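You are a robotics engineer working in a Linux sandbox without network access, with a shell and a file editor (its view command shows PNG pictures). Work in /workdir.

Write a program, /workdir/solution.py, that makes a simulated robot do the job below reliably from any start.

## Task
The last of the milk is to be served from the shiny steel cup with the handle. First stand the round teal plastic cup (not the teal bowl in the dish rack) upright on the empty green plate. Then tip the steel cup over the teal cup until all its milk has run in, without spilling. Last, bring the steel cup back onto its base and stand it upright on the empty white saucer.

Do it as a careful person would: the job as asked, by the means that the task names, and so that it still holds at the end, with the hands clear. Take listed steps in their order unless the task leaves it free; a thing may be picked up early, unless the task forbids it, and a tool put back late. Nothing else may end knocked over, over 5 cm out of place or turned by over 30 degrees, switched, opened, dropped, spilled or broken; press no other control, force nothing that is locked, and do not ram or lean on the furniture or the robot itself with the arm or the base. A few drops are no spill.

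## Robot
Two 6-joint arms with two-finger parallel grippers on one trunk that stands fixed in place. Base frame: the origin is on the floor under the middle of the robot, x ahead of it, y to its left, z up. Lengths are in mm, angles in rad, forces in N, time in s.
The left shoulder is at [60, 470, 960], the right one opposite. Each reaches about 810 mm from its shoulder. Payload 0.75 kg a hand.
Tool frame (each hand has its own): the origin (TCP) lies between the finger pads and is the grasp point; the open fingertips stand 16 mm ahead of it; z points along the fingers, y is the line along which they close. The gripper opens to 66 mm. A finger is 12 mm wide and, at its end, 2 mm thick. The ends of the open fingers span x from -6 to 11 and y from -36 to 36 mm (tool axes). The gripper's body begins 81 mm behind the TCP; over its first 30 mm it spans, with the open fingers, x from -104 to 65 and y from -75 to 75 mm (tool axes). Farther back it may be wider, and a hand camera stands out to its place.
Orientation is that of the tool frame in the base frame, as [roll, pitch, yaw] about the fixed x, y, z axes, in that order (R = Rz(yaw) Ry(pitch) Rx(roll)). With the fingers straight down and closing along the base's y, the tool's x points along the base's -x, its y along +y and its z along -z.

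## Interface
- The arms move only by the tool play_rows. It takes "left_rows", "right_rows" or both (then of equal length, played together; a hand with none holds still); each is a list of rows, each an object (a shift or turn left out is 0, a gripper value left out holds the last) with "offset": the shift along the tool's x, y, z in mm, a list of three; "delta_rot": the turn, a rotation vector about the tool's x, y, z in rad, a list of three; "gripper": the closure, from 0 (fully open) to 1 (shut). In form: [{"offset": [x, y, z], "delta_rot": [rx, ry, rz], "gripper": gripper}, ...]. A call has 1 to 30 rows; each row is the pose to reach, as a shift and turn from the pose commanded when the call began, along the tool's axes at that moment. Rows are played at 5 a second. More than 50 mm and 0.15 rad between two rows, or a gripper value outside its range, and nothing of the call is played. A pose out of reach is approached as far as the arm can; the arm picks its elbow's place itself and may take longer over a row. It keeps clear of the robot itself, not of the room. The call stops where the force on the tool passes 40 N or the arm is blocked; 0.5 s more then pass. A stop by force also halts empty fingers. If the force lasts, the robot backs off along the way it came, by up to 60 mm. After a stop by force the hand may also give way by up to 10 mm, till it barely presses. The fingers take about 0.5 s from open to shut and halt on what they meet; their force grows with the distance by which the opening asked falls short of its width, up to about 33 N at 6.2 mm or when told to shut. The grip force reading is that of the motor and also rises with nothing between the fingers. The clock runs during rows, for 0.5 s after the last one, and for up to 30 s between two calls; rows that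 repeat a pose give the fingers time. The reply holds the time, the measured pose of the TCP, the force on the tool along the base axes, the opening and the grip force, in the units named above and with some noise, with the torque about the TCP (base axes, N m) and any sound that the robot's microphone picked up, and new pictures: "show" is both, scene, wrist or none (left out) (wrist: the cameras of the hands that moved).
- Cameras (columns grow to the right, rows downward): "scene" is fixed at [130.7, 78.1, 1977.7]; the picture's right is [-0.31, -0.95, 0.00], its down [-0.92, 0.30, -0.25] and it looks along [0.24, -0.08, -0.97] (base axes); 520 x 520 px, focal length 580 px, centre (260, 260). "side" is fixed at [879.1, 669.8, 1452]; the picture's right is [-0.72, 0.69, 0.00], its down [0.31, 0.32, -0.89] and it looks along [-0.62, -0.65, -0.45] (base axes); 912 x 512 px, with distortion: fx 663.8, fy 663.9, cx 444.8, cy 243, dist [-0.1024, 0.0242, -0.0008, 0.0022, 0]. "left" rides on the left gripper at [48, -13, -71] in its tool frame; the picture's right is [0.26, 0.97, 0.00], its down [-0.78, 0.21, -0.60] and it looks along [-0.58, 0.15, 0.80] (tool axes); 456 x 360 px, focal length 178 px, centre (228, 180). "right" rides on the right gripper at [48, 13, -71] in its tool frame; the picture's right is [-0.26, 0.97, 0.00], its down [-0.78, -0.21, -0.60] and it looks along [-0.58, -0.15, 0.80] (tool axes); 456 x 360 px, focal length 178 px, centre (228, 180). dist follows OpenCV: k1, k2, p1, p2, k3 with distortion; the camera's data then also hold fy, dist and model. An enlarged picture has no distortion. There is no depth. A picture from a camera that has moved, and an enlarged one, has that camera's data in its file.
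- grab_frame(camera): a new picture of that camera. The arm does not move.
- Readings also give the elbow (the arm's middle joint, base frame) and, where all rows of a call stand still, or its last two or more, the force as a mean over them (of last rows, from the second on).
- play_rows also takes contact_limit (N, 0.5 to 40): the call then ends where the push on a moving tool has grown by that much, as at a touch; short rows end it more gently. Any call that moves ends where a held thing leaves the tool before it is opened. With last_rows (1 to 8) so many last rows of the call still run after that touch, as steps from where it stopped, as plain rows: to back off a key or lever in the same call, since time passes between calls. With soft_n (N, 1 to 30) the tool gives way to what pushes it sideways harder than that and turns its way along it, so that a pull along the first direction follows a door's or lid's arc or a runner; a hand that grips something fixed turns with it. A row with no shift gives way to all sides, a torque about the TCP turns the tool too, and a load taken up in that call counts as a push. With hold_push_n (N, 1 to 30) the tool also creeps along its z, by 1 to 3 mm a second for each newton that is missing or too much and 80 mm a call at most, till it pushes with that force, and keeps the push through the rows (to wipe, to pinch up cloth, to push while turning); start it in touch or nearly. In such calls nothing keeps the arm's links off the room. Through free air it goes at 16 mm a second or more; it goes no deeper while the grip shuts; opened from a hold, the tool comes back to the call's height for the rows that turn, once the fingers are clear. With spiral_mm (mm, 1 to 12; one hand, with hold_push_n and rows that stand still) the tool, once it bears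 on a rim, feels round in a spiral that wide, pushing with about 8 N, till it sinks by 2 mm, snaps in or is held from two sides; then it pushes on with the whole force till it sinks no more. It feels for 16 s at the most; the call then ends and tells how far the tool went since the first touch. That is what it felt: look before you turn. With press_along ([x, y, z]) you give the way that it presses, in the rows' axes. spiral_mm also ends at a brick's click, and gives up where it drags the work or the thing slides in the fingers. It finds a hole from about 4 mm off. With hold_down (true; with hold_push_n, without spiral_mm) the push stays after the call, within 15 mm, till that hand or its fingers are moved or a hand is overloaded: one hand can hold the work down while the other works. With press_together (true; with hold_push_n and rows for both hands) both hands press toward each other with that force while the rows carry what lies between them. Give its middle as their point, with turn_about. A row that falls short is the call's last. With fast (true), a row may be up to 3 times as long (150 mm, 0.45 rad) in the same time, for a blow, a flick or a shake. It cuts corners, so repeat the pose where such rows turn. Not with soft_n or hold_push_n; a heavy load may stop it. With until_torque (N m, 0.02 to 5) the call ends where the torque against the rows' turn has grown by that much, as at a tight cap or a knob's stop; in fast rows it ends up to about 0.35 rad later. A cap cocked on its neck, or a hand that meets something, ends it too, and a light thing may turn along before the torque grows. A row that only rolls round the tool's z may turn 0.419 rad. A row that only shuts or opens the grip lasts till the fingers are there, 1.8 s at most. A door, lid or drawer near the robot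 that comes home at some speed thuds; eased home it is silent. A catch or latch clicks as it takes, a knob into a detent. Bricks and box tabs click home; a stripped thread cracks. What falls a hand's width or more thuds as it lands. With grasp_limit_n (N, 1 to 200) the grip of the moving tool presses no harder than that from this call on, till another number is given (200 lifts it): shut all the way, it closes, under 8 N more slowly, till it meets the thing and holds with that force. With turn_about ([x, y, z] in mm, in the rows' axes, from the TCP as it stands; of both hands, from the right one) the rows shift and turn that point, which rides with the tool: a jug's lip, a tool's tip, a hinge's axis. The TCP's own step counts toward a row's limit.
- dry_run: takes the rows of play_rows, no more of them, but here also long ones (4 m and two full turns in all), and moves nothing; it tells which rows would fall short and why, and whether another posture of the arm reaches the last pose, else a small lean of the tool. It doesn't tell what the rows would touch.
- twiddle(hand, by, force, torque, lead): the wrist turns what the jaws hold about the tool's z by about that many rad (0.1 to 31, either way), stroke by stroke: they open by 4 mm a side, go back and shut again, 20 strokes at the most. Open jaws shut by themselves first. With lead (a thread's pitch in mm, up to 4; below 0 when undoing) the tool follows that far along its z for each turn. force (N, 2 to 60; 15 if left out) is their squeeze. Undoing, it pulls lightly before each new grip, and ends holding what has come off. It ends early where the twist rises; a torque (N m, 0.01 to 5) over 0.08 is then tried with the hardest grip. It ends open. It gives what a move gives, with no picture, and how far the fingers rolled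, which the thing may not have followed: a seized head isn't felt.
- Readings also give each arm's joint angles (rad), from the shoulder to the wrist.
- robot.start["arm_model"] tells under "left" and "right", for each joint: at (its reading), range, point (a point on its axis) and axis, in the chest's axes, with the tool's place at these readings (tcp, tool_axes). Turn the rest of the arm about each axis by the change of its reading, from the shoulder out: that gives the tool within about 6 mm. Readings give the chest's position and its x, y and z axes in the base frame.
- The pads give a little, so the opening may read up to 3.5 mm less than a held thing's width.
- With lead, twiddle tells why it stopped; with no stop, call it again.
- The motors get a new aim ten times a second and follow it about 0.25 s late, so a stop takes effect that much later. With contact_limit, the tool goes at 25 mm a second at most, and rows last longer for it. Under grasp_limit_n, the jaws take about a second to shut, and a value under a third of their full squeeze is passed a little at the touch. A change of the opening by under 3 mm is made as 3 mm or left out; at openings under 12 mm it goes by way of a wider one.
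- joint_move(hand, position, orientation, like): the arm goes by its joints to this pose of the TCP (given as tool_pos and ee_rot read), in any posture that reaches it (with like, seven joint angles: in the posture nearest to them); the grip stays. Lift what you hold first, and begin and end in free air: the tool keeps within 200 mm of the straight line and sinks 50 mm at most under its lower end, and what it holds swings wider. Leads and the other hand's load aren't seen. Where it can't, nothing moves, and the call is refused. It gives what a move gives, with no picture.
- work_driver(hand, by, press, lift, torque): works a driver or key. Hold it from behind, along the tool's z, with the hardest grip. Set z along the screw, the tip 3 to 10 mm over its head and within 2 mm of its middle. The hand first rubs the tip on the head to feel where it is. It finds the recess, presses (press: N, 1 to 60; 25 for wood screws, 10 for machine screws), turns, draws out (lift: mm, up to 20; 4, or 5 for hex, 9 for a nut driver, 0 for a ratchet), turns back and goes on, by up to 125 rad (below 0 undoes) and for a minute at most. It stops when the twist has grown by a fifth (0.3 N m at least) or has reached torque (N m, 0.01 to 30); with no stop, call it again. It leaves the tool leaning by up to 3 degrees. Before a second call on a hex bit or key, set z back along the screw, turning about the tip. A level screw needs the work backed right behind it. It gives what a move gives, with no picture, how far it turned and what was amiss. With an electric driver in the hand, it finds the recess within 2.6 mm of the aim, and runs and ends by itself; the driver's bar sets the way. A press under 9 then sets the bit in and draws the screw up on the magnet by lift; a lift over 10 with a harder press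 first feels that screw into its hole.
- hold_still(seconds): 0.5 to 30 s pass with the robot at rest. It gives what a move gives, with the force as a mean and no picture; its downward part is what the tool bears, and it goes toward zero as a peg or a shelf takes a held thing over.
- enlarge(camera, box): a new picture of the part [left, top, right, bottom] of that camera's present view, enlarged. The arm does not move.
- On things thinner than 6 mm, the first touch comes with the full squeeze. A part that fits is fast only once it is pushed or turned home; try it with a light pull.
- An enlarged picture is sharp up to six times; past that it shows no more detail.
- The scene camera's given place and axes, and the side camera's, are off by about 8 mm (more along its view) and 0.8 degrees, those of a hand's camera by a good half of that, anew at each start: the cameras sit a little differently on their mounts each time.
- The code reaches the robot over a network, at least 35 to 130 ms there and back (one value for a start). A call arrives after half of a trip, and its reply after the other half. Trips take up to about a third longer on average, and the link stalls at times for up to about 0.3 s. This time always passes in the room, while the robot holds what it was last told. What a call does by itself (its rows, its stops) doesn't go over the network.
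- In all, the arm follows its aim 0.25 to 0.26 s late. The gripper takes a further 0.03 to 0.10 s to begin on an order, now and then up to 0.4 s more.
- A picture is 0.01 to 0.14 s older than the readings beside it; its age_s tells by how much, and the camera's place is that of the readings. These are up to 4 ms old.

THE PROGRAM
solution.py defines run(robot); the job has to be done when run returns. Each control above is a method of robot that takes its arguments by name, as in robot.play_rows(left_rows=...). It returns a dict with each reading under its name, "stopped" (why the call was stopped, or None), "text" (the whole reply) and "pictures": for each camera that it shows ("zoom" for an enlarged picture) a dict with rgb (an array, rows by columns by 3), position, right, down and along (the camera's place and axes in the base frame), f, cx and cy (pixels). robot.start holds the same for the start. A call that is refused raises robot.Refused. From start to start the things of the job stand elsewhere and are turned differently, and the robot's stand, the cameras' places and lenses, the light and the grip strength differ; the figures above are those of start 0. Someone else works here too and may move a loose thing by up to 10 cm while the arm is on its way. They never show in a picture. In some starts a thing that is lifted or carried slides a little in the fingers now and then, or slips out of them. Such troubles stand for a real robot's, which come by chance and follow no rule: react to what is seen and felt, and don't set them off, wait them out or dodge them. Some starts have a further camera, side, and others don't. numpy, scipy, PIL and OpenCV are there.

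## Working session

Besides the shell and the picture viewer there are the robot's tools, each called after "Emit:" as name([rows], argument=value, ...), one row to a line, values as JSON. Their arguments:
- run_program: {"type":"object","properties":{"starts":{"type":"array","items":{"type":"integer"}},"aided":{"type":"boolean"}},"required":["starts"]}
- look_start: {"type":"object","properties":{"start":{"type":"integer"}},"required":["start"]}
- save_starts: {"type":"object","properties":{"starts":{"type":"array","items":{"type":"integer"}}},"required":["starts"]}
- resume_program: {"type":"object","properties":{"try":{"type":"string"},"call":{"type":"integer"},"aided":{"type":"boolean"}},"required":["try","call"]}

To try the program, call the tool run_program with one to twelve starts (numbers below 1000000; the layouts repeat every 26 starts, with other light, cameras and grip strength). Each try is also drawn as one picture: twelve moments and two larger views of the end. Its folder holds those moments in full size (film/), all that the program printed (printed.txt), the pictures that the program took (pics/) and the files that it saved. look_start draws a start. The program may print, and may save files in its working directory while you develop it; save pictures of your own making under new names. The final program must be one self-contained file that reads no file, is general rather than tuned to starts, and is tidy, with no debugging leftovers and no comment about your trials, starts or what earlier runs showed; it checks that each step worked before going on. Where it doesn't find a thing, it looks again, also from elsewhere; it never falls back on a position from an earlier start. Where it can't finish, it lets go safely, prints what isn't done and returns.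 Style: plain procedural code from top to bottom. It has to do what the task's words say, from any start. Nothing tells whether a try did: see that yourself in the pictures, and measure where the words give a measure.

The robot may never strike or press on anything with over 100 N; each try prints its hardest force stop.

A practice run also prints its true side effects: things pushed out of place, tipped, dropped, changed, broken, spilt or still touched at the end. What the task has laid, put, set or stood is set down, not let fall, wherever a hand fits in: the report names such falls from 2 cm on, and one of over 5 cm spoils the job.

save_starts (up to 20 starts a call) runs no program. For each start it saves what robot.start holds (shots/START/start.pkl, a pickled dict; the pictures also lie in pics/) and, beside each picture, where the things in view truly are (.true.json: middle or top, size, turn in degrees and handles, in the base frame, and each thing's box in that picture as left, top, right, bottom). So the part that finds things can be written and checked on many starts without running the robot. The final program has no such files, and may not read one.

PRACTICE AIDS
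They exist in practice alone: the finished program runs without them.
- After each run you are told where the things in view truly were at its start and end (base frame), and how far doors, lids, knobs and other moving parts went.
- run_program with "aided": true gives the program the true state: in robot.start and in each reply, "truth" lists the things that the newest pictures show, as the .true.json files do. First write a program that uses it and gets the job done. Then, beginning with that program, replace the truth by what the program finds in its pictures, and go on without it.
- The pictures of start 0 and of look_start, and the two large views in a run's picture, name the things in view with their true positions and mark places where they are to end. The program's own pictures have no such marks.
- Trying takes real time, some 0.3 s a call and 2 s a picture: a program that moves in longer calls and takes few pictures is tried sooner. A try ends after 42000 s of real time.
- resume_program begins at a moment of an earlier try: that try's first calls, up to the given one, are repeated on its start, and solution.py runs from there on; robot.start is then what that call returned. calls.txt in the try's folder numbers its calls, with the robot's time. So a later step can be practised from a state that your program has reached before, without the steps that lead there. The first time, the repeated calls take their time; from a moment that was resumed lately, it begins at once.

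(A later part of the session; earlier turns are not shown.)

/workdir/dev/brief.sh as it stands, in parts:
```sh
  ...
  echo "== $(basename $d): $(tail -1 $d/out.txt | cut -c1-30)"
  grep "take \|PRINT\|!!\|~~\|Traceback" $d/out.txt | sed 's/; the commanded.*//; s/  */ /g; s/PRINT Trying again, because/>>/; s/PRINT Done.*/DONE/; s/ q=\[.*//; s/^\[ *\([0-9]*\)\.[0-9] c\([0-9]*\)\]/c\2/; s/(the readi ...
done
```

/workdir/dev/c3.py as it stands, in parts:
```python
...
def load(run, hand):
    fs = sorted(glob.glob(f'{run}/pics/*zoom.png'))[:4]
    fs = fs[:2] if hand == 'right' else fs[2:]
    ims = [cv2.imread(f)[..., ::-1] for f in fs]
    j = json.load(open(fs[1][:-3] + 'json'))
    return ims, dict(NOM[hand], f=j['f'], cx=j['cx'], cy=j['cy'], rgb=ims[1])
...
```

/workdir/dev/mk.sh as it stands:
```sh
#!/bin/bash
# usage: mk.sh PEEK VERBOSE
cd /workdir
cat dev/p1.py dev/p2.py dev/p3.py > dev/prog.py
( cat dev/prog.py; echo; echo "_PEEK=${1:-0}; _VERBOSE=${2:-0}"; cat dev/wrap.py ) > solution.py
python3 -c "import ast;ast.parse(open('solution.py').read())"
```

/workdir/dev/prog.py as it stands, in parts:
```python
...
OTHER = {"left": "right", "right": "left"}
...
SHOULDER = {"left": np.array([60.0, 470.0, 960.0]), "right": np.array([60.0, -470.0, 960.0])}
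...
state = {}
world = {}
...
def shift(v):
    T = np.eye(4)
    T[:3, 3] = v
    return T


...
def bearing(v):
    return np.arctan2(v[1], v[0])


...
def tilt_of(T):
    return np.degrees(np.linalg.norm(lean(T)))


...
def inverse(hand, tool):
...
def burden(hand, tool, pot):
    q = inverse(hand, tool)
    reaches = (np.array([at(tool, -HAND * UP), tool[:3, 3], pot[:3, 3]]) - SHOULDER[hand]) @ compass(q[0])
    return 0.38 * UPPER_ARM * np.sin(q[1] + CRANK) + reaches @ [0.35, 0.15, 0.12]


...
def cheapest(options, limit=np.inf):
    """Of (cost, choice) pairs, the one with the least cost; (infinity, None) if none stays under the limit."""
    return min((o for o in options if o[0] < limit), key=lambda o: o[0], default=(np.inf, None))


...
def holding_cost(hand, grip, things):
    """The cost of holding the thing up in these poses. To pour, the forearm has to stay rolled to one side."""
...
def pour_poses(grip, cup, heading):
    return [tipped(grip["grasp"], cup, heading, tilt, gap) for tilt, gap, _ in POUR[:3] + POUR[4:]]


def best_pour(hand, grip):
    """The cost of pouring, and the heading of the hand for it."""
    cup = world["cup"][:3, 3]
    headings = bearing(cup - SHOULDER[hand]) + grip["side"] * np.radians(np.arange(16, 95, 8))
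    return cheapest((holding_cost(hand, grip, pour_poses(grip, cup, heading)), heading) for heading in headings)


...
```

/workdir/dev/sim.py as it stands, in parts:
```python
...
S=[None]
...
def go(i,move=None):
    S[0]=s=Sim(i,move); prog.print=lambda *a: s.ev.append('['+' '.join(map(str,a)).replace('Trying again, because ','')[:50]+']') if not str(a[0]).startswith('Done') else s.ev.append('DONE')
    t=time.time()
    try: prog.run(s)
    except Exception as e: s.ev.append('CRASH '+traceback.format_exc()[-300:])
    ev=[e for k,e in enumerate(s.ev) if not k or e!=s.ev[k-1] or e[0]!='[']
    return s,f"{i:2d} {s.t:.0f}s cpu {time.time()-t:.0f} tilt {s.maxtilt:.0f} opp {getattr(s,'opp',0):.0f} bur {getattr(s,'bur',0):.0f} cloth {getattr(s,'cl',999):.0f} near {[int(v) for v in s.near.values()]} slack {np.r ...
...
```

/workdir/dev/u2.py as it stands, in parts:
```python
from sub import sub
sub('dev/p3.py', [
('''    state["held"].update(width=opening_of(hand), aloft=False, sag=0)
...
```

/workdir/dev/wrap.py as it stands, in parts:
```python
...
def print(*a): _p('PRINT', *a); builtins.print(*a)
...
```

```bash
cd /workdir; grep -v "^\[.*#[0-9]" runs/089_start260023/out.txt | grep -n "BUR\|!!\|PRINT\|take \|tip \|pour\|carry\|put_down\|slide" | sed 's/(the readings.*//; s/  */ /g; s/stopped in row/row/; s/the force on the tool passed its limit/FORCE/' | cut -c1-170 | awk 'NR<=120'
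```

```text
13:[ 19.5 c20] take right cup side=0 q=[ 29.8 33.5 64.3 -7.2 65. -14.1]
26:[ 41.2 c32] carry [ 387.4 -140.6 944.3] yaw 82 lean [0. 0.]
47:[ 66.8 c48] put_down [ 396.7 -155. 900.2] yaw 82 lean [0. 0.]
61:[ 86.9 c64] take left pot side=-1 q=[-30.3 38.9 74.3 -86.7 43. 26.4]
73:[ 110.5 c76] slide [605.5 48.7 900. ] yaw -180 lean [0. 0.]
74:[ 112.2 c77] left 5 [554.8 39.9 979.3] F [ 20.6 -12.4 -4.1] o 4.9 q [ 28.3 39.7 72.9 87.8 46.4 -25.2] BUR 448 tilt 1 aloft 0 poured 0
76:[ 112.2 c77] pour 
77:[ 112.2 c77] carry [ 313.8 -167.7 1036.3] yaw -162 lean [-15.8 47.4]
79:[ 114.3 c78] left 5 [555. 41.9 979.6] F [ 1.9 -2.8 -10.8] o 4.9 q [ 28.1 39.5 72.8 86.7 46.5 -23.6] BUR 447 tilt 0 aloft 1 poured 0
80:[ 115.9 c79] left 5 [554.8 42. 980. ] F [ 2.4 -0.7 -12.6] o 4.9 q [ 28.1 39.4 72.7 86.1 46.5 -22.6] BUR 447 tilt 1 aloft 1 poured 0
81:[ 117.5 c80] left 5 [554.6 40.2 982.8] F [ 3.1 -0.3 -13.4] o 4.9 q [ 28.3 39.4 72.1 85.1 46.5 -21.7] BUR 447 tilt 1 aloft 1 poured 0
82:[ 119.1 c81] left 5 [553.9 38.3 993. ] F [ 11.7 -6. -11.5] o 4.9 q [ 28.3 38.8 72. 86.6 46.8 -23.1] BUR 447 tilt 1 aloft 1 poured 0
85:[ 120.7 c82] left 5 [ 552.8 38.5 1004.3] F [ 5.7 -2.2 -13.7] o 4.9 q [28.6 37.4 71.4 83.4 46.1 -8.6] BUR 443 tilt 10 aloft 1 poured 0
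86:[ 122.3 c83] left 5 [ 553.2 37.3 1016.6] F [ 3.9 -0.7 -12.7] o 4.9 q [28.8 36.6 70.1 80.6 45.8 4.9] BUR 441 tilt 19 aloft 1 poured 0
87:[ 123.9 c84] left 5 [ 553.5 36.7 1025.2] F [ 2.8 -1.1 -13.4] o 4.9 q [28.9 36.2 68.7 77.9 46. 18.1] BUR 440 tilt 29 aloft 1 poured 0
88:[ 125.5 c85] left 5 [ 553.2 37.2 1034.4] F [ 1.5 -2. -12.9] o 4.9 q [28.8 35.8 67.4 76.2 47. 30.6] BUR 438 tilt 38 aloft 1 poured 0
89:[ 127.2 c86] left 5 [ 554.9 40.3 1037. ] F [ 6.2 -5.1 -12. ] o 4.9 q [28.6 35.6 66.8 74.2 47.2 42.3] BUR 436 tilt 47 aloft 1 poured 0
92:[ 128.8 c87] left 5 [ 555.2 40.3 1042.2] F [ 2.5 -3.2 -12.9] o 4.9 q [28.5 35.4 66.2 73.5 47.4 43.8] BUR 436 tilt 48 aloft 1 poured 0
93:[ 130.4 c88] left 5 [ 555.3 40.2 1051.2] F [ 1.5 -2.4 -13.6] o 4.9 q [28.5 35.1 64.9 72.1 48.1 46.1] BUR 436 tilt 48 aloft 1 poured 0
94:[ 132.0 c89] left 5 [ 556. 41.2 1059.4] F [ 3.5 -0.7 -13.1] o 4.9 q [28.5 34.6 64.2 70.9 48.1 48.4] BUR 434 tilt 49 aloft 1 poured 0
95:[ 133.6 c90] left 5 [ 555.3 40.9 1067.9] F [ 2.3 -2.6 -12.7] o 4.9 q [28.5 34.3 62.9 69.7 48.8 50.6] BUR 434 tilt 49 aloft 1 poured 0
96:[ 135.2 c91] left 5 [ 554.8 40.9 1074.1] F [ 4.2 -3.6 -13.1] o 4.7 q [28.5 34.1 62.1 68.9 49.2 52.3] BUR 433 tilt 49 aloft 1 poured 0
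97:[ 136.8 c92] left 5 [ 555.4 40.7 1082.2] F [ 2.8 -1.8 -13.4] o 4.7 q [28.5 34. 60.7 67.6 49.7 54.2] BUR 434 tilt 49 aloft 1 poured 0
98:[ 138.4 c93] left 5 [ 553.9 38.9 1089.9] F [ 1.6 -0.6 -12.9] o 4.7 q [28.7 34. 59.3 66.7 50.4 55.9] BUR 434 tilt 50 aloft 1 poured 0
100:[ 142.3 c94] left 16 [ 391.7 -111.8 1120.1] F [-13.8 18.8 -6.8] o 4.7 q [53.8 28. 63.7 50.6 29.5 77.5] BUR 424 tilt 49 aloft 1 poured 0
101:[ 144.5 c95] left 8 [ 337.3 -170.9 1122.1] F [-11.1 18.6 -7.2] o 4.7 q [ 62.8 33.6 53.8 31. 26.7 100.4] BUR 449 tilt 50 aloft 1 poured 0
108:[ 150.3 c98] tip to (52, 24)
109:[ 154.2 c99] left 7 [ 349.4 -166.2 1093.7] F [ 12.1 -21. 4.6] o 4.7 q [ 61.7 38.2 45.2 21.8 39.4 107.4] BUR 461 tilt 52 aloft 1 poured 0
112:[ 156.2 c102] !! row 1 (left hand): FORCE at 40 N 
113:[ 156.2 c102] left 1 [ 348.5 -166.7 1060.3] F [-12.6 22.3 -10.1] o 4.7 q [ 61.7 38. 51.9 25.4 33.9 103.5] BUR 460 tilt 52 aloft 1 poured 0
114:[ 156.2 c102] tip to (np.float64(52.15506340947555), 30)
115:[ 157.5 c103] !! row 4 (left hand): FORCE at 40 N 
116:[ 157.5 c103] left 5 [ 348.9 -168.3 1058.8] F [ 2. -4.6 0.3] o 4.7 q [ 61.7 37.9 52.7 26.7 32.4 102.5] BUR 461 tilt 52 aloft 1 poured 0
117:[ 157.5 c103] PRINT Trying again, because the left arm was stopped: row 4 (left hand): FORCE at 40 N 
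120:[ 158.5 c104] left 2 [ 348.6 -168. 1058.2] F [ 1.7 -3.1 0.9] o 4.7 q [ 61.7 38. 52.8 26.7 32.4 102.5] BUR 460 tilt 52 aloft 1 poured 0
122:[ 164.3 c105] carry [577.7 82.5 941. ] yaw -180 lean [0. 0.]
124:[ 168.4 c106] left 5 [ 349.2 -168.9 1056.7] F [ 16. -24.1 -3. ] o 4.7 q [61.9 38. 53. 26.1 31.8 98.7] BUR 461 tilt 48 aloft 1 poured 0
125:[ 170.0 c107] left 5 [ 348.3 -169.1 1060.1] F [ 18.1 -31. -1.5] o 4.7 q [61.9 37.6 53.5 26.9 31.1 93.7] BUR 460 tilt 45 aloft 1 poured 0
126:[ 171.8 c108] left 5 [ 347.6 -170. 1064.9] F [ 11.5 -19.9 -4.6] o 4.7 q [62.2 37.2 53.7 26.2 30.1 90.4] BUR 460 tilt 41 aloft 1 poured 0
127:[ 173.4 c109] left 5 [ 347.5 -170.6 1070.4] F [ 17.3 -29. -1.9] o 4.7 q [62.2 36.8 54.2 27.3 28.9 85.7] BUR 459 tilt 37 aloft 1 poured 0
128:[ 175.0 c110] left 5 [ 347.6 -171.2 1073.5] F [ 18.9 -31.3 -1.6] o 4.7 q [62.3 36.5 54.7 28.1 27.8 80.6] BUR 459 tilt 33 aloft 1 poured 0
129:[ 176.8 c111] !! row 5 (left hand): FORCE at 40 N 
130:[ 176.8 c111] left 5 [ 345.6 -171.8 1071.3] F [-4.6 7.9 -4.5] o 4.7 q [62.4 36.5 55.3 29.3 27.3 75.8] BUR 459 tilt 30 aloft 1 poured 0
131:[ 176.8 c111] PRINT Trying again, because the left arm was stopped: row 5 (left hand): FORCE at 40 N 
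134:[ 177.8 c112] left 2 [ 345.6 -171.8 1070.9] F [-5.1 9.3 -3.9] o 4.7 q [62.3 36.5 55.3 29.2 27.4 75.8] BUR 459 tilt 30 aloft 1 poured 0
135:[ 177.8 c112] carry [565.8 67.1 941. ] yaw -180 lean [0. 0.]
139:[ 181.7 c113] left 5 [ 346.5 -170.8 1078.6] F [-14.9 25.3 -10.3] o 4.7 q [62.3 36.6 53.1 26.2 29.7 88.9] BUR 458 tilt 39 aloft 1 poured 0
140:[ 183.3 c114] left 5 [ 345.9 -172.2 1079. ] F [-14.2 26.5 -10.8] o 4.7 q [ 62.5 37.4 51.1 24.3 31.8 101. ] BUR 460 tilt 48 aloft 1 poured 0
143:[ 184.9 c115] left 5 [ 345.1 -172.6 1080.6] F [-9.5 18.6 -8.7] o 4.7 q [ 62.5 37.4 50.7 24.5 32.1 101.2] BUR 460 tilt 48 aloft 1 poured 0
144:[ 186.6 c116] left 5 [ 345.7 -172. 1085.8] F [-12.5 21.2 -11.5] o 4.7 q [ 62.5 37.5 49.5 23.2 33.3 103.3] BUR 460 tilt 49 aloft 1 poured 0
145:[ 188.2 c117] left 5 [ 345. -171.9 1094.3] F [-12.7 21.6 -13.1] o 4.7 q [ 62.5 37.5 47.9 22.7 34.8 104. ] BUR 460 tilt 49 aloft 1 poured 0
146:[ 189.8 c118] left 5 [ 345.2 -171.5 1103.6] F [-13.9 23.6 -12.7] o 4.7 q [ 62.4 37.6 46.2 22.1 36. 105.3] BUR 460 tilt 49 aloft 1 poured 0
147:[ 191.4 c119] left 5 [ 345.9 -171.3 1113.2] F [-14.8 26.1 -13.9] o 4.7 q [ 62.4 37.6 44.5 21.4 37. 106.6] BUR 460 tilt 50 aloft 1 poured 0
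149:[ 192.5 c120] !! row 3 (left hand): FORCE at 40 N 
150:[ 192.5 c120] left 16 [ 354.8 -162.9 1084.8] F [-5.1 9.8 -5.1] o 4.7 q [ 61.1 37.6 48.3 23.6 36.8 104.2] BUR 459 tilt 51 aloft 1 poured 0
151:[ 192.5 c120] PRINT Trying again, because the left arm was stopped: row 3 (left hand): FORCE at 40 N 
154:[ 193.5 c121] left 2 [ 354.8 -163. 1084.8] F [-4.7 8.3 -4.8] o 4.7 q [ 61.1 37.6 48.3 23.6 36.8 104.2] BUR 459 tilt 51 aloft 1 poured 0
155:[ 193.5 c121] carry [548.7 117. 941. ] yaw 168 lean [0. 0.]
161:[ 197.3 c122] left 5 [ 355.2 -162.8 1088.7] F [ 1.1 -5. -12. ] o 4.7 q [ 61.1 37.5 47.9 23.5 37.1 104.3] BUR 458 tilt 51 aloft 1 poured 0
162:[ 199.1 c123] left 5 [ 354.4 -162.6 1099.6] F [ 0.4 -1.4 -13.2] o 4.7 q [ 61. 37.2 46.9 23.9 37.7 104.1] BUR 457 tilt 51 aloft 1 poured 0
163:[ 201.0 c124] !! row 5 (left hand): FORCE at 40 N 
164:[ 201.0 c124] left 5 [ 355.1 -162.5 1103.9] F [-0.9 -0.6 -1.2] o 4.7 q [ 60.8 37. 46.9 25.1 37.2 102.3] BUR 457 tilt 50 aloft 1 poured 0
165:[ 201.0 c124] PRINT Trying again, because the left arm was stopped: row 5 (left hand): FORCE at 40 N 
168:[ 202.0 c125] left 2 [ 355.1 -162.4 1103.3] F [ 1. -1.3 -1. ] o 4.7 q [ 60.8 37. 47. 25.1 37.3 102.3] BUR 457 tilt 50 aloft 1 poured 0
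169:[ 202.0 c125] carry [548.7 117. 941. ] yaw -180 lean [0. 0.]
175:[ 206.0 c126] left 5 [ 355.2 -161.3 1104.8] F [ 7.1 -12. -3.7] o 4.7 q [ 60.6 37. 46.5 25.1 38.1 102.5] BUR 456 tilt 50 aloft 1 poured 0
176:[ 207.6 c127] left 5 [ 355.8 -161.8 1111.8] F [ 11.2 -18. -2.6] o 4.7 q [ 60.6 36.9 45.8 25.3 38. 102.6] BUR 457 tilt 50 aloft 1 poured 0
178:[ 211.4 c128] left 16 [ 448.9 20.5 1112.9] F [ 17.7 -16.2 -2.5] o 4.7 q [40.1 15.2 81.1 52.6 36. 68.9] BUR 360 tilt 50 aloft 1 poured 0
179:[ 215.2 c129] left 16 [ 497.8 109.2 1063.2] F [ 0.6 -0.6 3.5] o 4.7 q [27.4 14.4 92.2 69.3 39.4 45.4] BUR 344 tilt 49 aloft 1 poured 0
180:[ 219.0 c130] left 16 [ 496.6 106.5 1022.3] F [ 0.6 -1.1 2.8] o 4.7 q [ 27.3 17.4 101.1 96.6 38.3 -26.9] BUR 353 tilt 9 aloft 1 poured 0
181:[ 220.2 c131] left 3 [ 497.5 108.2 1011.4] F [ 0.9 -1.7 2. ] o 4.7 q [ 26.6 19. 102. 100.2 40.5 -40.4] BUR 357 tilt 0 aloft 1 poured 0
183:[ 220.2 c131] put_down [548.7 117. 909. ] yaw -180 lean [0. 0.]
184:[ 221.4 c132] left 3 [ 498.7 108.4 1000.7] F [ 1.1 -2.3 2.7] o 4.7 q [ 26.5 20.2 102.5 102.2 40.8 -42.9] BUR 359 tilt 0 aloft 1 poured 0
185:[ 222.2 c133] left 1 [498.5 108.6 997.9] F [ 1.2 -1.8 3.2] o 4.7 q [ 26.5 20.4 102.8 102.7 41. -43.7] BUR 359 tilt 0 aloft 1 poured 0
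186:[ 223.0 c134] left 1 [498.1 108.8 994. ] F [-1.7 -0.8 1.8] o 4.7 q [ 26.5 20.7 103. 103.3 41.1 -44.4] BUR 360 tilt 0 aloft 1 poured 0
187:[ 223.8 c135] left 1 [498.6 108.6 991.4] F [ 1.3 -1.5 2.6] o 4.7 q [ 26.5 21.1 103.1 103.8 41.2 -45.1] BUR 361 tilt 0 aloft 1 poured 0
188:[ 224.6 c136] left 1 [498.2 108.9 989.6] F [ 0. -0.8 2.5] o 4.7 q [ 26.5 21.2 103.3 104.2 41.3 -45.7] BUR 361 tilt 0 aloft 1 poured 0
189:[ 225.4 c137] left 1 [498.8 108.5 986.3] F [ 0.8 -1.1 2.3] o 4.7 q [ 26.5 21.7 103.3 104.7 41.4 -46.3] BUR 362 tilt 0 aloft 1 poured 0
190:[ 226.2 c138] left 1 [498.2 108.9 983.2] F [ 1.1 -1.4 3.3] o 4.7 q [ 26.5 21.9 103.7 105.3 41.6 -47.2] BUR 362 tilt 0 aloft 1 poured 0
191:[ 227.0 c139] left 1 [498.2 108.8 980.4] F [ 1. -1.8 3.2] o 4.7 q [ 26.5 22.2 103.8 105.7 41.7 -47.7] BUR 362 tilt 0 aloft 1 poured 0
192:[ 227.8 c140] left 1 [498.5 108.6 980.5] F [ 0.1 -0.7 4. ] o 4.7 q [ 26.5 22.3 103.8 106.3 41.9 -48.4] BUR 363 tilt 0 aloft 1 poured 0
193:[ 228.6 c141] left 1 [498.7 108.2 980.6] F [-1. 0.6 6.8] o 4.7 q [ 26.5 22.5 103.8 107. 42.1 -49.2] BUR 363 tilt 1 aloft 1 poured 0
194:[ 229.4 c142] left 1 [498.9 108.1 980.7] F [-0.3 -0.6 8.3] o 4.7 q [ 26.5 22.6 103.9 107.7 42.3 -49.8] BUR 363 tilt 1 aloft 1 poured 0
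195:[ 230.2 c143] left 1 [498.9 108.6 980.5] F [-3.4 0.5 2.7] o 4.7 q [ 26.4 22.6 103.8 107.2 42.4 -49.2] BUR 363 tilt 1 aloft 1 poured 0
208:[ 245.2 c157] take left pot side=-1 q=[-28.5 20.8 95.3 -65. 40.4 9.9]
224:[ 275.8 c173] slide [410.3 64. 900. ] yaw 166 lean [0. 0.]
225:[ 281.5 c174] left 25 [411.7 91.7 974.9] F [11.1 -6.2 0.1] o 4.9 q [ 31. 18.1 99.1 65.4 51.8 -16.9] BUR 342 tilt 1 aloft 0 poured 0
226:[ 284.9 c175] left 14 [360.4 76. 975.6] F [11.3 -7. 0.1] o 4.7 q [ 35.4 15.8 102. 64.2 54.8 -18.8] BUR 328 tilt 0 aloft 0 poured 0
228:[ 284.9 c175] put_down [411.4 64.8 905.7] yaw 165 lean [0. 0.]
229:[ 285.7 c176] left 1 [359.8 75.7 975.4] F [ 4.4 -0.7 6.3] o 4.7 q [ 35.5 15.8 102.1 64.4 54.8 -18.8] BUR 328 tilt 0 aloft 0 poured 0
230:[ 286.5 c177] left 1 [359.8 75.2 975.7] F [-1. 2.7 8.2] o 4.7 q [ 35.5 15.9 102.1 64.7 54.8 -19.1] BUR 328 tilt 0 aloft 0 poured 0
231:[ 287.3 c178] left 1 [359.7 74.5 975.7] F [-0.1 2.3 10. ] o 4.7 q [ 35.5 16. 102.2 65.2 54.8 -19.7] BUR 328 tilt 1 aloft 0 poured 0
232:[ 288.2 c179] left 1 [359.3 74.1 975.6] F [ 4.2 0.7 15.6] o 4.7 q [ 35.4 16. 102.5 66.1 54.8 -20.6] BUR 328 tilt 1 aloft 0 poured 0
233:[ 289.0 c180] left 1 [359. 74.2 975.2] F [-1.4 4. 5.3] o 4.7 q [ 35.5 16. 102.5 65.9 54.7 -19.8] BUR 328 tilt 1 aloft 0 poured 0
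247:[ 303.4 c194] take right pot side=1 q=[ 58.9 26.6 96.5 142.3 17.3 -67. ]
260:[ 332.8 c208] slide [410.2 68.7 900. ] yaw 170 lean [0. 0.]
261:[ 334.4 c209] right 5 [365.9 83. 979.8] F [11.6 15.9 -6. ] o 5.0 q [ 54.9 28.3 93.3 122. 23.8 -43.8] BUR 403 tilt 1 aloft 0 poured 0
263:[ 334.4 c209] pour 
264:[ 334.4 c209] carry [ 315.4 -163. 1035.9] yaw -164 lean [-13.5 48.2]
266:[ 336.7 c210] right 5 [362.2 83.3 979.9] F [ 5.7 6.1 -11.2] o 5.0 q [ 55. 28. 93.4 119.7 23.6 -40.8] BUR 402 tilt 1 aloft 1 poured 0
267:[ 338.3 c211] right 5 [362.9 82.7 979.4] F [ 5.6 3.9 -11.5] o 5.0 q [ 55.2 27.8 93.3 119. 22.6 -40. ] BUR 401 tilt 1 aloft 1 poured 0
268:[ 339.9 c212] right 5 [364.2 83. 985.7] F [ 3.3 3.8 -13.2] o 5.0 q [ 55.1 27.4 92.9 118.4 22.5 -39.5] BUR 401 tilt 1 aloft 1 poured 0
269:[ 341.7 c213] right 5 [365. 82.2 990.4] F [ 1.3 3.9 -12.8] o 5.0 q [ 54.8 27. 92.7 116.8 22.7 -38.2] BUR 400 tilt 1 aloft 1 poured 0
270:[ 343.1 c214] right 4 [366. 83.3 997. ] F [ 1.6 0.7 -14.5] o 5.0 q [ 54.8 26.7 92.3 117. 22.7 -38.2] BUR 401 tilt 1 aloft 1 poured 0
273:[ 344.7 c215] right 5 [ 365.1 85.5 1010.1] F [ 2.2 1.9 -13.5] o 5.0 q [ 55. 25.8 91.4 114.4 22.2 -25.4] BUR 399 tilt 9 aloft 1 poured 0
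274:[ 346.4 c216] right 5 [ 364.2 86.4 1022.2] F [ 4.9 6.1 -11.9] o 5.0 q [ 55.1 25. 90.8 113.3 22.1 -13.7] BUR 397 tilt 19 aloft 1 poured 0
275:[ 348.0 c217] right 5 [ 364.3 85.9 1029.5] F [ 4. 6.4 -11.4] o 5.0 q [ 55. 24.4 90.5 112.3 22.1 -1.7] BUR 395 tilt 29 aloft 1 poured 0
276:[ 349.6 c218] right 5 [ 365.3 84.6 1036.6] F [ 2.8 7.1 -11.9] o 5.0 q [ 54.8 23.8 90.5 111.7 22.3 9.9] BUR 393 tilt 39 aloft 1 poured 0
277:[ 351.2 c219] right 5 [ 366.2 82.9 1037.5] F [11.7 20.7 -8.7] o 5.0 q [ 54.7 23.6 91. 114.1 22.6 18.1] BUR 391 tilt 50 aloft 1 poured 0
280:[ 352.8 c220] right 5 [ 365.1 82.1 1043.1] F [ 1.9 1.7 -13.6] o 5.0 q [ 54.7 23. 90.7 111. 22.2 21.1] BUR 389 tilt 50 aloft 1 poured 0
281:[ 354.4 c221] right 5 [ 366.6 82.6 1050.6] F [ 1.8 1.4 -13.8] o 5.0 q [ 54.6 22.6 90. 109.7 21.7 23.3] BUR 389 tilt 50 aloft 1 poured 0
283:[ 358.2 c222] right 16 [ 351.8 2. 1080.2] F [13.8 16.8 -7.4] o 5.0 q [43.6 12.8 99.2 93. 44.8 31.5] BUR 331 tilt 50 aloft 1 poured 0
284:[ 362.1 c223] right 16 [ 340.8 -81.8 1100. ] F [ -0.3 2. -14.4] o 5.0 q [ 31.3 8.4 101.1 81.9 69.8 33.4] BUR 290 tilt 50 aloft 1 poured 0
285:[ 365.9 c224] right 16 [ 335. -151.1 1122.2] F [-7.6 -1.3 -9.8] o 5.0 q [21.9 7.8 97.5 75.6 90.6 33.2] BUR 272 tilt 50 aloft 1 poured 0
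292:[ 369.8 c227] tip to (52, 24)
293:[ 373.6 c228] right 6 [ 346.5 -141.3 1108.3] F [2.5 0.2 2.9] o 5.0 q [22.9 10.5 94.7 73. 88.7 32.6] BUR 287 tilt 51 aloft 1 poured 0
296:[ 375.4 c231] right 1 [ 348.2 -139.3 1104.2] F [-13.2 -5.6 -5.8] o 5.0 q [23. 11.5 94.7 74. 89. 33.2] BUR 291 tilt 52 aloft 1 poured 0
297:[ 375.4 c231] tip to (58, 12)
298:[ 377.2 c232] right 6 [ 354.5 -134.7 1094.3] F [0.6 0.3 1.6] o 5.0 q [23. 13.7 94.7 75.7 88.7 36.4] BUR 298 tilt 58 aloft 1 poured 0
301:[ 379.0 c235] right 1 [ 356.7 -136.5 1092.5] F [-15.5 -5.9 -6.1] o 5.0 q [22.7 14.1 94.2 75.1 89.1 39.3] BUR 300 tilt 58 aloft 1 poured 0
```

```bash
cd /workdir && cp dev/prog_c13.py solution.py && cat dev/simh.py | cut -c1-220; nproc
```

```text
from sim import *
import sim
_lf=prog.lift
def _lift(g,pace=1):
    if pace==2: S[0].ev.append(f'hang{tilt_of(g):.0f}')
    _lf(g,pace)
prog.lift=_lift
_c=prog.carry
def _carry(g):
    if state['held']['side']: S[0].ev.append('C')
    _c(g)
prog.carry=_carry
for i in eval(sys.argv[1]): print(go(i)[1],flush=True)
2
```

```bash
cd /workdir && export OMP_NUM_THREADS=1 PYTHONPATH=$PYTHONPATH:dev && cat > dev/stretch.py <<'E'
import sys,glob,pickle,numpy as np
from prog import *
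rows=[]
for d in sorted(glob.glob('runs/0[78]*')):
    try: L=pickle.load(open(d+'/log.pkl','rb'))
    except Exception: continue
    G=[e for e in L if e.get('tag')=='guide' and e['kind']=='pot' and tilt_of(e['T'])>35 and 'read' in e]
    if not G: continue
    by={}
    for e in G:
        h=OTHER[e['cam']]; r=e['read']
        T=shift(r[h+'_tool_pos']); T[:3,:3]=Rotation.from_euler('xyz',r[h+'_ee_rot']).as_matrix()
        by.setdefault(h,[]).append((np.degrees(inverse(h,T)[2]),burden(h,T,e['T']),np.linalg.norm(r[h+'_ft_force'])))
    n=open(d+'/out.txt').read().count('!! stopped')
    for h,v in by.items():
        v=np.array(v); rows.append((v[:,0].min(),v[:,1].max(),v[:,2].max(),n,h,d[5:],int(d.split('start')[1])%26))
rows.sort()
print(len(rows))
for r in rows[:34]: print('elbow %.0f bur %.0f F %.0f stops %d %s %s L%d'%r)
E
python3 dev/stretch.py
```

```text
46
elbow 45 bur 459 F 25 stops 5 left 089_start260023 L23
elbow 51 bur 458 F 20 stops 2 left 083_start179 L23
elbow 60 bur 434 F 27 stops 0 left 083_start170 L14
elbow 61 bur 447 F 24 stops 0 left 077_start7203 L1
elbow 74 bur 424 F 24 stops 1 left 079_start174 L18
elbow 75 bur 384 F 22 stops 2 right 083_start179 L23
elbow 78 bur 377 F 21 stops 5 right 089_start260023 L23
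elbow 80 bur 423 F 18 stops 0 left 085_start157 L1
elbow 81 bur 413 F 19 stops 0 left 077_start128 L24
elbow 83 bur 406 F 19 stops 0 left 085_start174 L18
elbow 84 bur 396 F 19 stops 0 left 087_start170 L14
elbow 84 bur 415 F 20 stops 0 left 087_start174 L18
elbow 84 bur 386 F 13 stops 0 left 087_start171 L15
elbow 85 bur 383 F 20 stops 0 left 084_start162 L6
elbow 85 bur 411 F 20 stops 0 left 083_start174 L18
elbow 85 bur 382 F 16 stops 0 left 083_start171 L15
elbow 85 bur 406 F 20 stops 0 left 084_start174 L18
elbow 86 bur 379 F 13 stops 0 left 084_start171 L15
elbow 86 bur 395 F 18 stops 0 left 079_start171 L15
elbow 88 bur 383 F 15 stops 0 left 085_start171 L15
elbow 91 bur 351 F 16 stops 0 left 087_start260006 L6
elbow 91 bur 352 F 13 stops 0 left 085_start162 L6
elbow 91 bur 351 F 14 stops 0 left 087_start162 L6
elbow 93 bur 348 F 16 stops 0 left 085_start170 L14
elbow 96 bur 362 F 19 stops 0 left 077_start66 L14
elbow 98 bur 322 F 16 stops 0 right 077_start62 L10
elbow 99 bur 354 F 16 stops 0 left 084_start170 L14
elbow 106 bur 273 F 15 stops 0 right 085_start158 L2
elbow 108 bur 278 F 16 stops 0 right 087_start260002 L2
elbow 109 bur 281 F 17 stops 0 right 077_start155 L25
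elbow 110 bur 271 F 15 stops 2 right 077_start52020 L20
elbow 112 bur 276 F 17 stops 0 right 077_start2 L2
elbow 115 bur 257 F 16 stops 0 right 079_start173 L17
elbow 119 bur 235 F 14 stops 0 right 077_start1043 L3
```

```bash
cd /workdir && export OMP_NUM_THREADS=1 PYTHONPATH=$PYTHONPATH:dev && grep -n "def go" -A32 dev/sim.py | cut -c1-200; cat > dev/sime.py <<'E'
from sim import *
import sim
_p=prog.pour
def _pour():
    h=state['held']; price,hd=best_pour(h['hand'],h)
    if hd is not None:
        P=pour_poses(h,world['cup'][:3,3],hd)
        S[0].ev.append('POUR[%s e%.0f b%.0f c%.1f]'%(h['hand'][0],np.degrees(min(inverse(h['hand'],T@h['grasp'])[2] for T in P)),max(burden(h['hand'],T@h['grasp'],T) for T in P),price))
    _p()
prog.pour=_pour
import re
for i in eval(sys.argv[1]):
    s=go(i)[1]; print(s[:8],re.sub(r'<[^>]*> ?','',s[s.index('<'):]).replace('the ','').replace(' arm does not reach white saucer','!S'),flush=True)
E
(timeout 560 python3 dev/sime.py "range(0,26,2)" > /tmp/e0.txt 2>&1 &  timeout 560 python3 dev/sime.py "range(1,26,2)" > /tmp/e1.txt 2>&1; wait); sort -n /tmp/e0.txt /tmp/e1.txt | tee /tmp/before.txt | cut -c1-170
```

```text
75:def go(i,move=None):
76-    S[0]=s=Sim(i,move); prog.print=lambda *a: s.ev.append('['+' '.join(map(str,a)).replace('Trying again, because ','')[:50]+']') if not str(a[0]).startswith('Done') else s.ev.append('DONE')
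77-    t=time.time()
78-    try: prog.run(s)
79-    except Exception as e: s.ev.append('CRASH '+traceback.format_exc()[-300:])
80-    ev=[e for k,e in enumerate(s.ev) if not k or e!=s.ev[k-1] or e[0]!='[']
81-    return s,f"{i:2d} {s.t:.0f}s cpu {time.time()-t:.0f} tilt {s.maxtilt:.0f} opp {getattr(s,'opp',0):.0f} bur {getattr(s,'bur',0):.0f} cloth {getattr(s,'cl',999):.0f} near {[int(v) for v in s.near
82-if __name__=='__main__':
83-    for i in eval(sys.argv[1]): print(go(i)[1],flush=True)
 0 225s  r:cup l:potH pull2(2,84) l:potH POUR[l e93 b361 c0.0] DONE
 1 217s  r:cup l:pot(136,84) l:potH POUR[l e79 b419 c0.2] DONE
 2 211s  r:cup l:pot(92,-48) r:potH POUR[r e113 b280 c0.0] DONE
 3 213s  r:cup r:potH pull2(2,24) r:potH POUR[r e123 b229 c0.1] DONE
 4 181s  r:cup r:potH pull15 POUR[r e124 b214 c0.0] DONE
 5 215s  r:cup l:potH pull44(44,-84) l:potH POUR[l e96 b348 c0.0] DONE
 6 184s  r:cup l:potH POUR[l e96 b350 c0.0] DONE
 7 219s  r:cup r:pot(136,84) r:potH POUR[r e117 b254 c0.2] DONE
 8 221s  r:cup r:pot(201,120) r:potH POUR[r e118 b254 c0.3] DONE
 9 180s  r:cup r:potH POUR[r e124 b223 c0.0] DONE
10 246s  r:cup r:potH POUR[r e122 b259 c0.3] [right!S](2,12) l:potH DONE
11 220s  r:cup l:potH pull47(47,-36) l:potH POUR[l e77 b421 c0.2] DONE
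12 219s  r:cup l:pot(45,84) l:potH POUR[l e83 b407 c0.2] DONE
13 217s  r:cup l:pot(92,96) l:potH POUR[l e98 b355 c0.2] DONE
14 180s  r:cup l:potH POUR[l e103 b352 c0.3] DONE
15 184s  r:cup l:potH POUR[l e88 b377 c0.0] DONE
16 220s  r:cup r:pot(48,-72) r:potH POUR[r e121 b237 c0.2] DONE
17 183s  r:cup r:potH pull15 POUR[r e124 b234 c0.0] DONE
18 191s  r:cup l:potH POUR[l e86 b407 c0.3] DONE
19 324s  r:cup r:potH pull47(47,-48) r:potH POUR[r e108 b283 c0.2] [right!S](89,-48) l:potH pull45(45,-48) l:potH DONE
20 216s  r:cup l:pot(47,96) r:potH POUR[r e123 b253 c0.3] DONE
21 227s  r:cup r:pot(202,-120) r:potH POUR[r e124 b208 c0.0] DONE
22 211s  r:cup l:potH pull2(2,36) l:potH POUR[l e58 b449 c1.2] DONE
23 179s  r:cup l:potH POUR[l e56 b453 c1.6] DONE
24 222s  r:cup l:potH pull3(3,60) l:potH POUR[l e86 b396 c0.2] DONE
25 325s  r:cup r:potH pull2(2,-48) r:potH POUR[r e125 b228 c0.0] [right!S](90,-48) l:potH pull1(1,-48) l:potH DONE
```

```bash
cd /workdir && export OMP_NUM_THREADS=1 PYTHONPATH=$PYTHONPATH:dev && python3 - <<'E'
p=open('dev/p3.py').read()
old='''    """The cost of pouring, and the heading of the hand for it."""
    cup = world["cup"][:3, 3]
    headings = bearing(cup - SHOULDER[hand]) + grip["side"] * np.radians(np.arange(16, 95, 8))
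    return cheapest((holding_cost(hand, grip, pour_poses(grip, cup, heading)), heading) for heading in headings)
'''
new='''    """The cost of pouring, and the hand's heading for it. Stretched out, an arm may stop on its own friction."""
    cup, options = world["cup"][:3, 3], []
    for heading in bearing(cup - SHOULDER[hand]) + grip["side"] * np.radians(np.arange(16, 95, 8)):
        poses = pour_poses(grip, cup, heading)
        elbow = min(inverse(hand, T @ grip["grasp"])[2] for T in poses)
        options.append((holding_cost(hand, grip, poses) + 80 * max(1.22 - elbow, 0), heading))
    return cheapest(options)
'''
assert old in p
open('dev/p3.py','w').write(p.replace(old,new))
E
cat dev/p1.py dev/p2.py dev/p3.py > dev/prog.py
(timeout 560 python3 dev/sime.py "range(0,26,2)" > /tmp/e0.txt 2>&1 &  timeout 560 python3 dev/sime.py "range(1,26,2)" > /tmp/e1.txt 2>&1; wait); sort -n /tmp/e0.txt /tmp/e1.txt > /tmp/after.txt; diff /tmp/before.txt /tmp/after.txt | cut -c1-200
python3 - <<'E'
import glob,pickle,numpy as np
from prog import *
v=[]
for d in sorted(glob.glob('runs/0[78]*')):
    try: L=pickle.load(open(d+'/log.pkl','rb'))
    except Exception: continue
    v+=[(round(float(e['score']),2),d[5:],round(tilt_of(e['guess']))) for e in L if e.get('tag')=='guide' and e['kind']=='pot' and e['args'][0]==65]
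v.sort(); print(len(v),v[:10], np.median([a[0] for a in v]))
E
sed -n 1,30p dev/sim.py | cut -c1-200
```

```text
23,24c23,24
< 22 211s  r:cup l:potH pull2(2,36) l:potH POUR[l e58 b449 c1.2] DONE
< 23 179s  r:cup l:potH POUR[l e56 b453 c1.6] DONE
---
> 22 225s  r:cup l:potH pull91(91,120) r:potH pull60 POUR[r e103 b328 c0.0] DONE
> 23 245s  r:cup r:potH pull60 POUR[r e115 b269 c0.0] [right!S](68,9) l:potH DONE
106 [(0.29, '079_start179', 0), (0.3, '079_start174', 0), (0.3, '079_start179', 0), (0.31, '079_start171', 0), (0.32, '079_start171', 0), (0.37, '079_start174', 0), (0.39, '079_start172', 1), (0.4, '079_start170', 1), (0.4, '079_start170', 1), (0.4, '079_start173', 0)] 0.67
# kinematic stand-in: perfect arm, perfect sight
from off import *
import prog,builtins,traceback
np.set_printoptions(precision=1,suppress=True,linewidth=200)
class Sim:
    class Refused(Exception): pass
    def __init__(s,i,move=None):
        s.start,th=setup(i); s.true=dict(world); s.read=dict(s.start); s.held=None; s.t=0; s.near={}; s.maxtilt=0; s.ev=[]; s.minq=np.full(6,9.)
        s.jug=[np.array(t['centre']) for t in th if t['name']=='milk jug']
        if not s.jug:
            c=[t for t in th if t['name']=='wiping cloth']; s.jug=[np.array([657,c[0]['centre'][1]-10,960])] if c else []
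        s.cy=s.jug[0][1]+10 if s.jug else None
        if move: 
            for k,d in move.items(): s.true[k]=shift(d)@s.true[k]
    def cloth(s,T):
        if T[2,3]>905 or not s.cy: return 999
        return np.hypot(max(abs(T[0,3]-564)-50,0),max(abs(T[1,3]-s.cy)-100,0))-37
    def pose(s,h):
        T=shift(s.read[h+'_tool_pos']); T[:3,:3]=Rotation.from_euler('xyz',s.read[h+'_ee_rot']).as_matrix(); return T
    def hold_still(s,seconds): s.t+=seconds; return dict(s.read)
    def play_rows(s,**k):
        h='left' if 'left_rows' in k else 'right'; T0=s.pose(h); s.t+=0.2*len(k[h+'_rows'])+0.6
        for r in k[h+'_rows']:
            T=T0@shift(r.get('offset',[0,0,0]))@turn(r.get('delta_rot',[0,0,0]))
            if s.held and s.held[0]==h:
                kind=s.held[1]; P_=T@inv(s.held[2]); floor=900+9*any(apart(P_,s.true[d])<60 for d in ('plate','saucer'))
                if P_[2,3]<floor: T=raised(T,floor-P_[2,3]); P_=T@inv(s.held[2])
                s.true[kind]=P_; s.maxtilt=max(s.maxtilt,tilt_of(P_))
            s.read[h+'_tool_pos']=T[:3,3].copy(); s.read[h+'_ee_rot']=Rotation.from_matrix(T[:3,:3]).as_euler('xyz')
            q=inverse(h,T); s.minq=np.minimum(s.minq,slack(q))
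```

```bash
cd /workdir && export OMP_NUM_THREADS=1 PYTHONPATH=$PYTHONPATH:dev && cat > dev/simm.py <<'E'
import sys
a=sys.argv[1]; sys.argv[1]='[]'
from sime import *
rng=np.random.default_rng(int(a))
for k in range(10):
    d=np.r_[rng.uniform(-70,70,2),0]; pl=np.r_[rng.uniform(-12,12,2),0]
    s=go(int(a),{'pot':d,'plate':pl})[1]; print(s[:8],d[:2].round(),re.sub(r'<[^>]*> ?','',s[s.index('<'):]).replace('the ','').replace(' arm does not reach white saucer','!S'),flush=True)
E
(timeout 560 python3 dev/simm.py 22 > /tmp/e0.txt 2>&1 &  timeout 560 python3 dev/simm.py 23 > /tmp/e1.txt 2>&1; wait); cat /tmp/e0.txt /tmp/e1.txt | cut -c1-200; bash dev/mk.sh 0 1
```

```text
22 226s  [-19. -42.] r:cup l:pot(91,-120) r:potH pull30 POUR[r e102 b348 c0.3] DONE
22 226s  [-6. 68.] r:cup l:pot(92,-120) r:potH pull60 POUR[r e107 b337 c0.3] DONE
22 228s  [-63.   8.] r:cup l:pot(47,-120) r:potH pull30 POUR[r e77 b392 c0.2] DONE
22 227s  [ -3. -24.] r:cup l:pot(136,-120) r:potH pull45 POUR[r e85 b380 c0.2] DONE
22 208s  [-11. -56.] r:cup l:potH pull2(2,24) l:potH POUR[l e68 b448 c3.8] DONE
22 222s  [-15. -44.] r:cup l:pot(91,-120) r:potH pull30 POUR[r e111 b321 c0.3] DONE
22 222s  [ 23. -12.] r:cup l:potH pull91(91,108) r:potH pull75 POUR[r e83 b385 c0.2] DONE
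22 227s  [42.  9.] r:cup l:potH pull92(92,108) r:potH pull60 POUR[r e85 b380 c0.2] DONE
22 226s  [-55.  29.] r:cup l:pot(47,-120) r:potH pull45 POUR[r e82 b388 c0.2] DONE
22 269s  [-11. -58.] r:cup l:potH pull92(92,84) l:potH pull45(45,132) r:potH POUR[r e104 b324 c0.0] DONE
23 284s  [27. 20.] r:cup l:potH pull136(136,-0) r:potH POUR[r e85 b360 c0.1] [right!S](89,0) l:potH DONE
23 282s  [21. 49.] r:cup l:potH pull136(136,-0) r:potH POUR[r e85 b362 c0.1] [right!S](44,-0) l:potH DONE
23 245s  [30. -4.] r:cup r:potH pull60 POUR[r e113 b260 c0.0] [right!S](84,-1) l:potH DONE
23 242s  [-61.  -6.] r:cup r:potH pull30 POUR[r e120 b289 c0.3] [right!S](37,-2) l:potH DONE
23 247s  [ 6. 26.] r:cup r:potH pull75 POUR[r e111 b270 c0.0] [right!S](80,9) l:potH DONE
23 328s  [-67.  22.] r:cup l:potH pull92(92,84) r:potH POUR[r e114 b275 c0.0] [right!S](89,-24) l:potH pull1(1,-48) l:potH DONE
23 245s  [ 61. -68.] r:cup r:potH pull60 POUR[r e112 b265 c0.0] [right!S](99,11) l:potH DONE
23 288s  [17. 37.] r:cup l:potH pull136(136,12) r:potH pull15 POUR[r e78 b382 c0.1] [right!S](30,-13) l:potH pull15 DONE
23 282s  [19. 50.] r:cup l:potH pull136(136,-0) r:potH POUR[r e83 b367 c0.1] [right!S](44,0) l:potH DONE
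23 240s  [-48.  -0.] r:cup r:potH pull45 POUR[r e81 b375 c0.3] [right!S](42,-14) l:potH DONE
```

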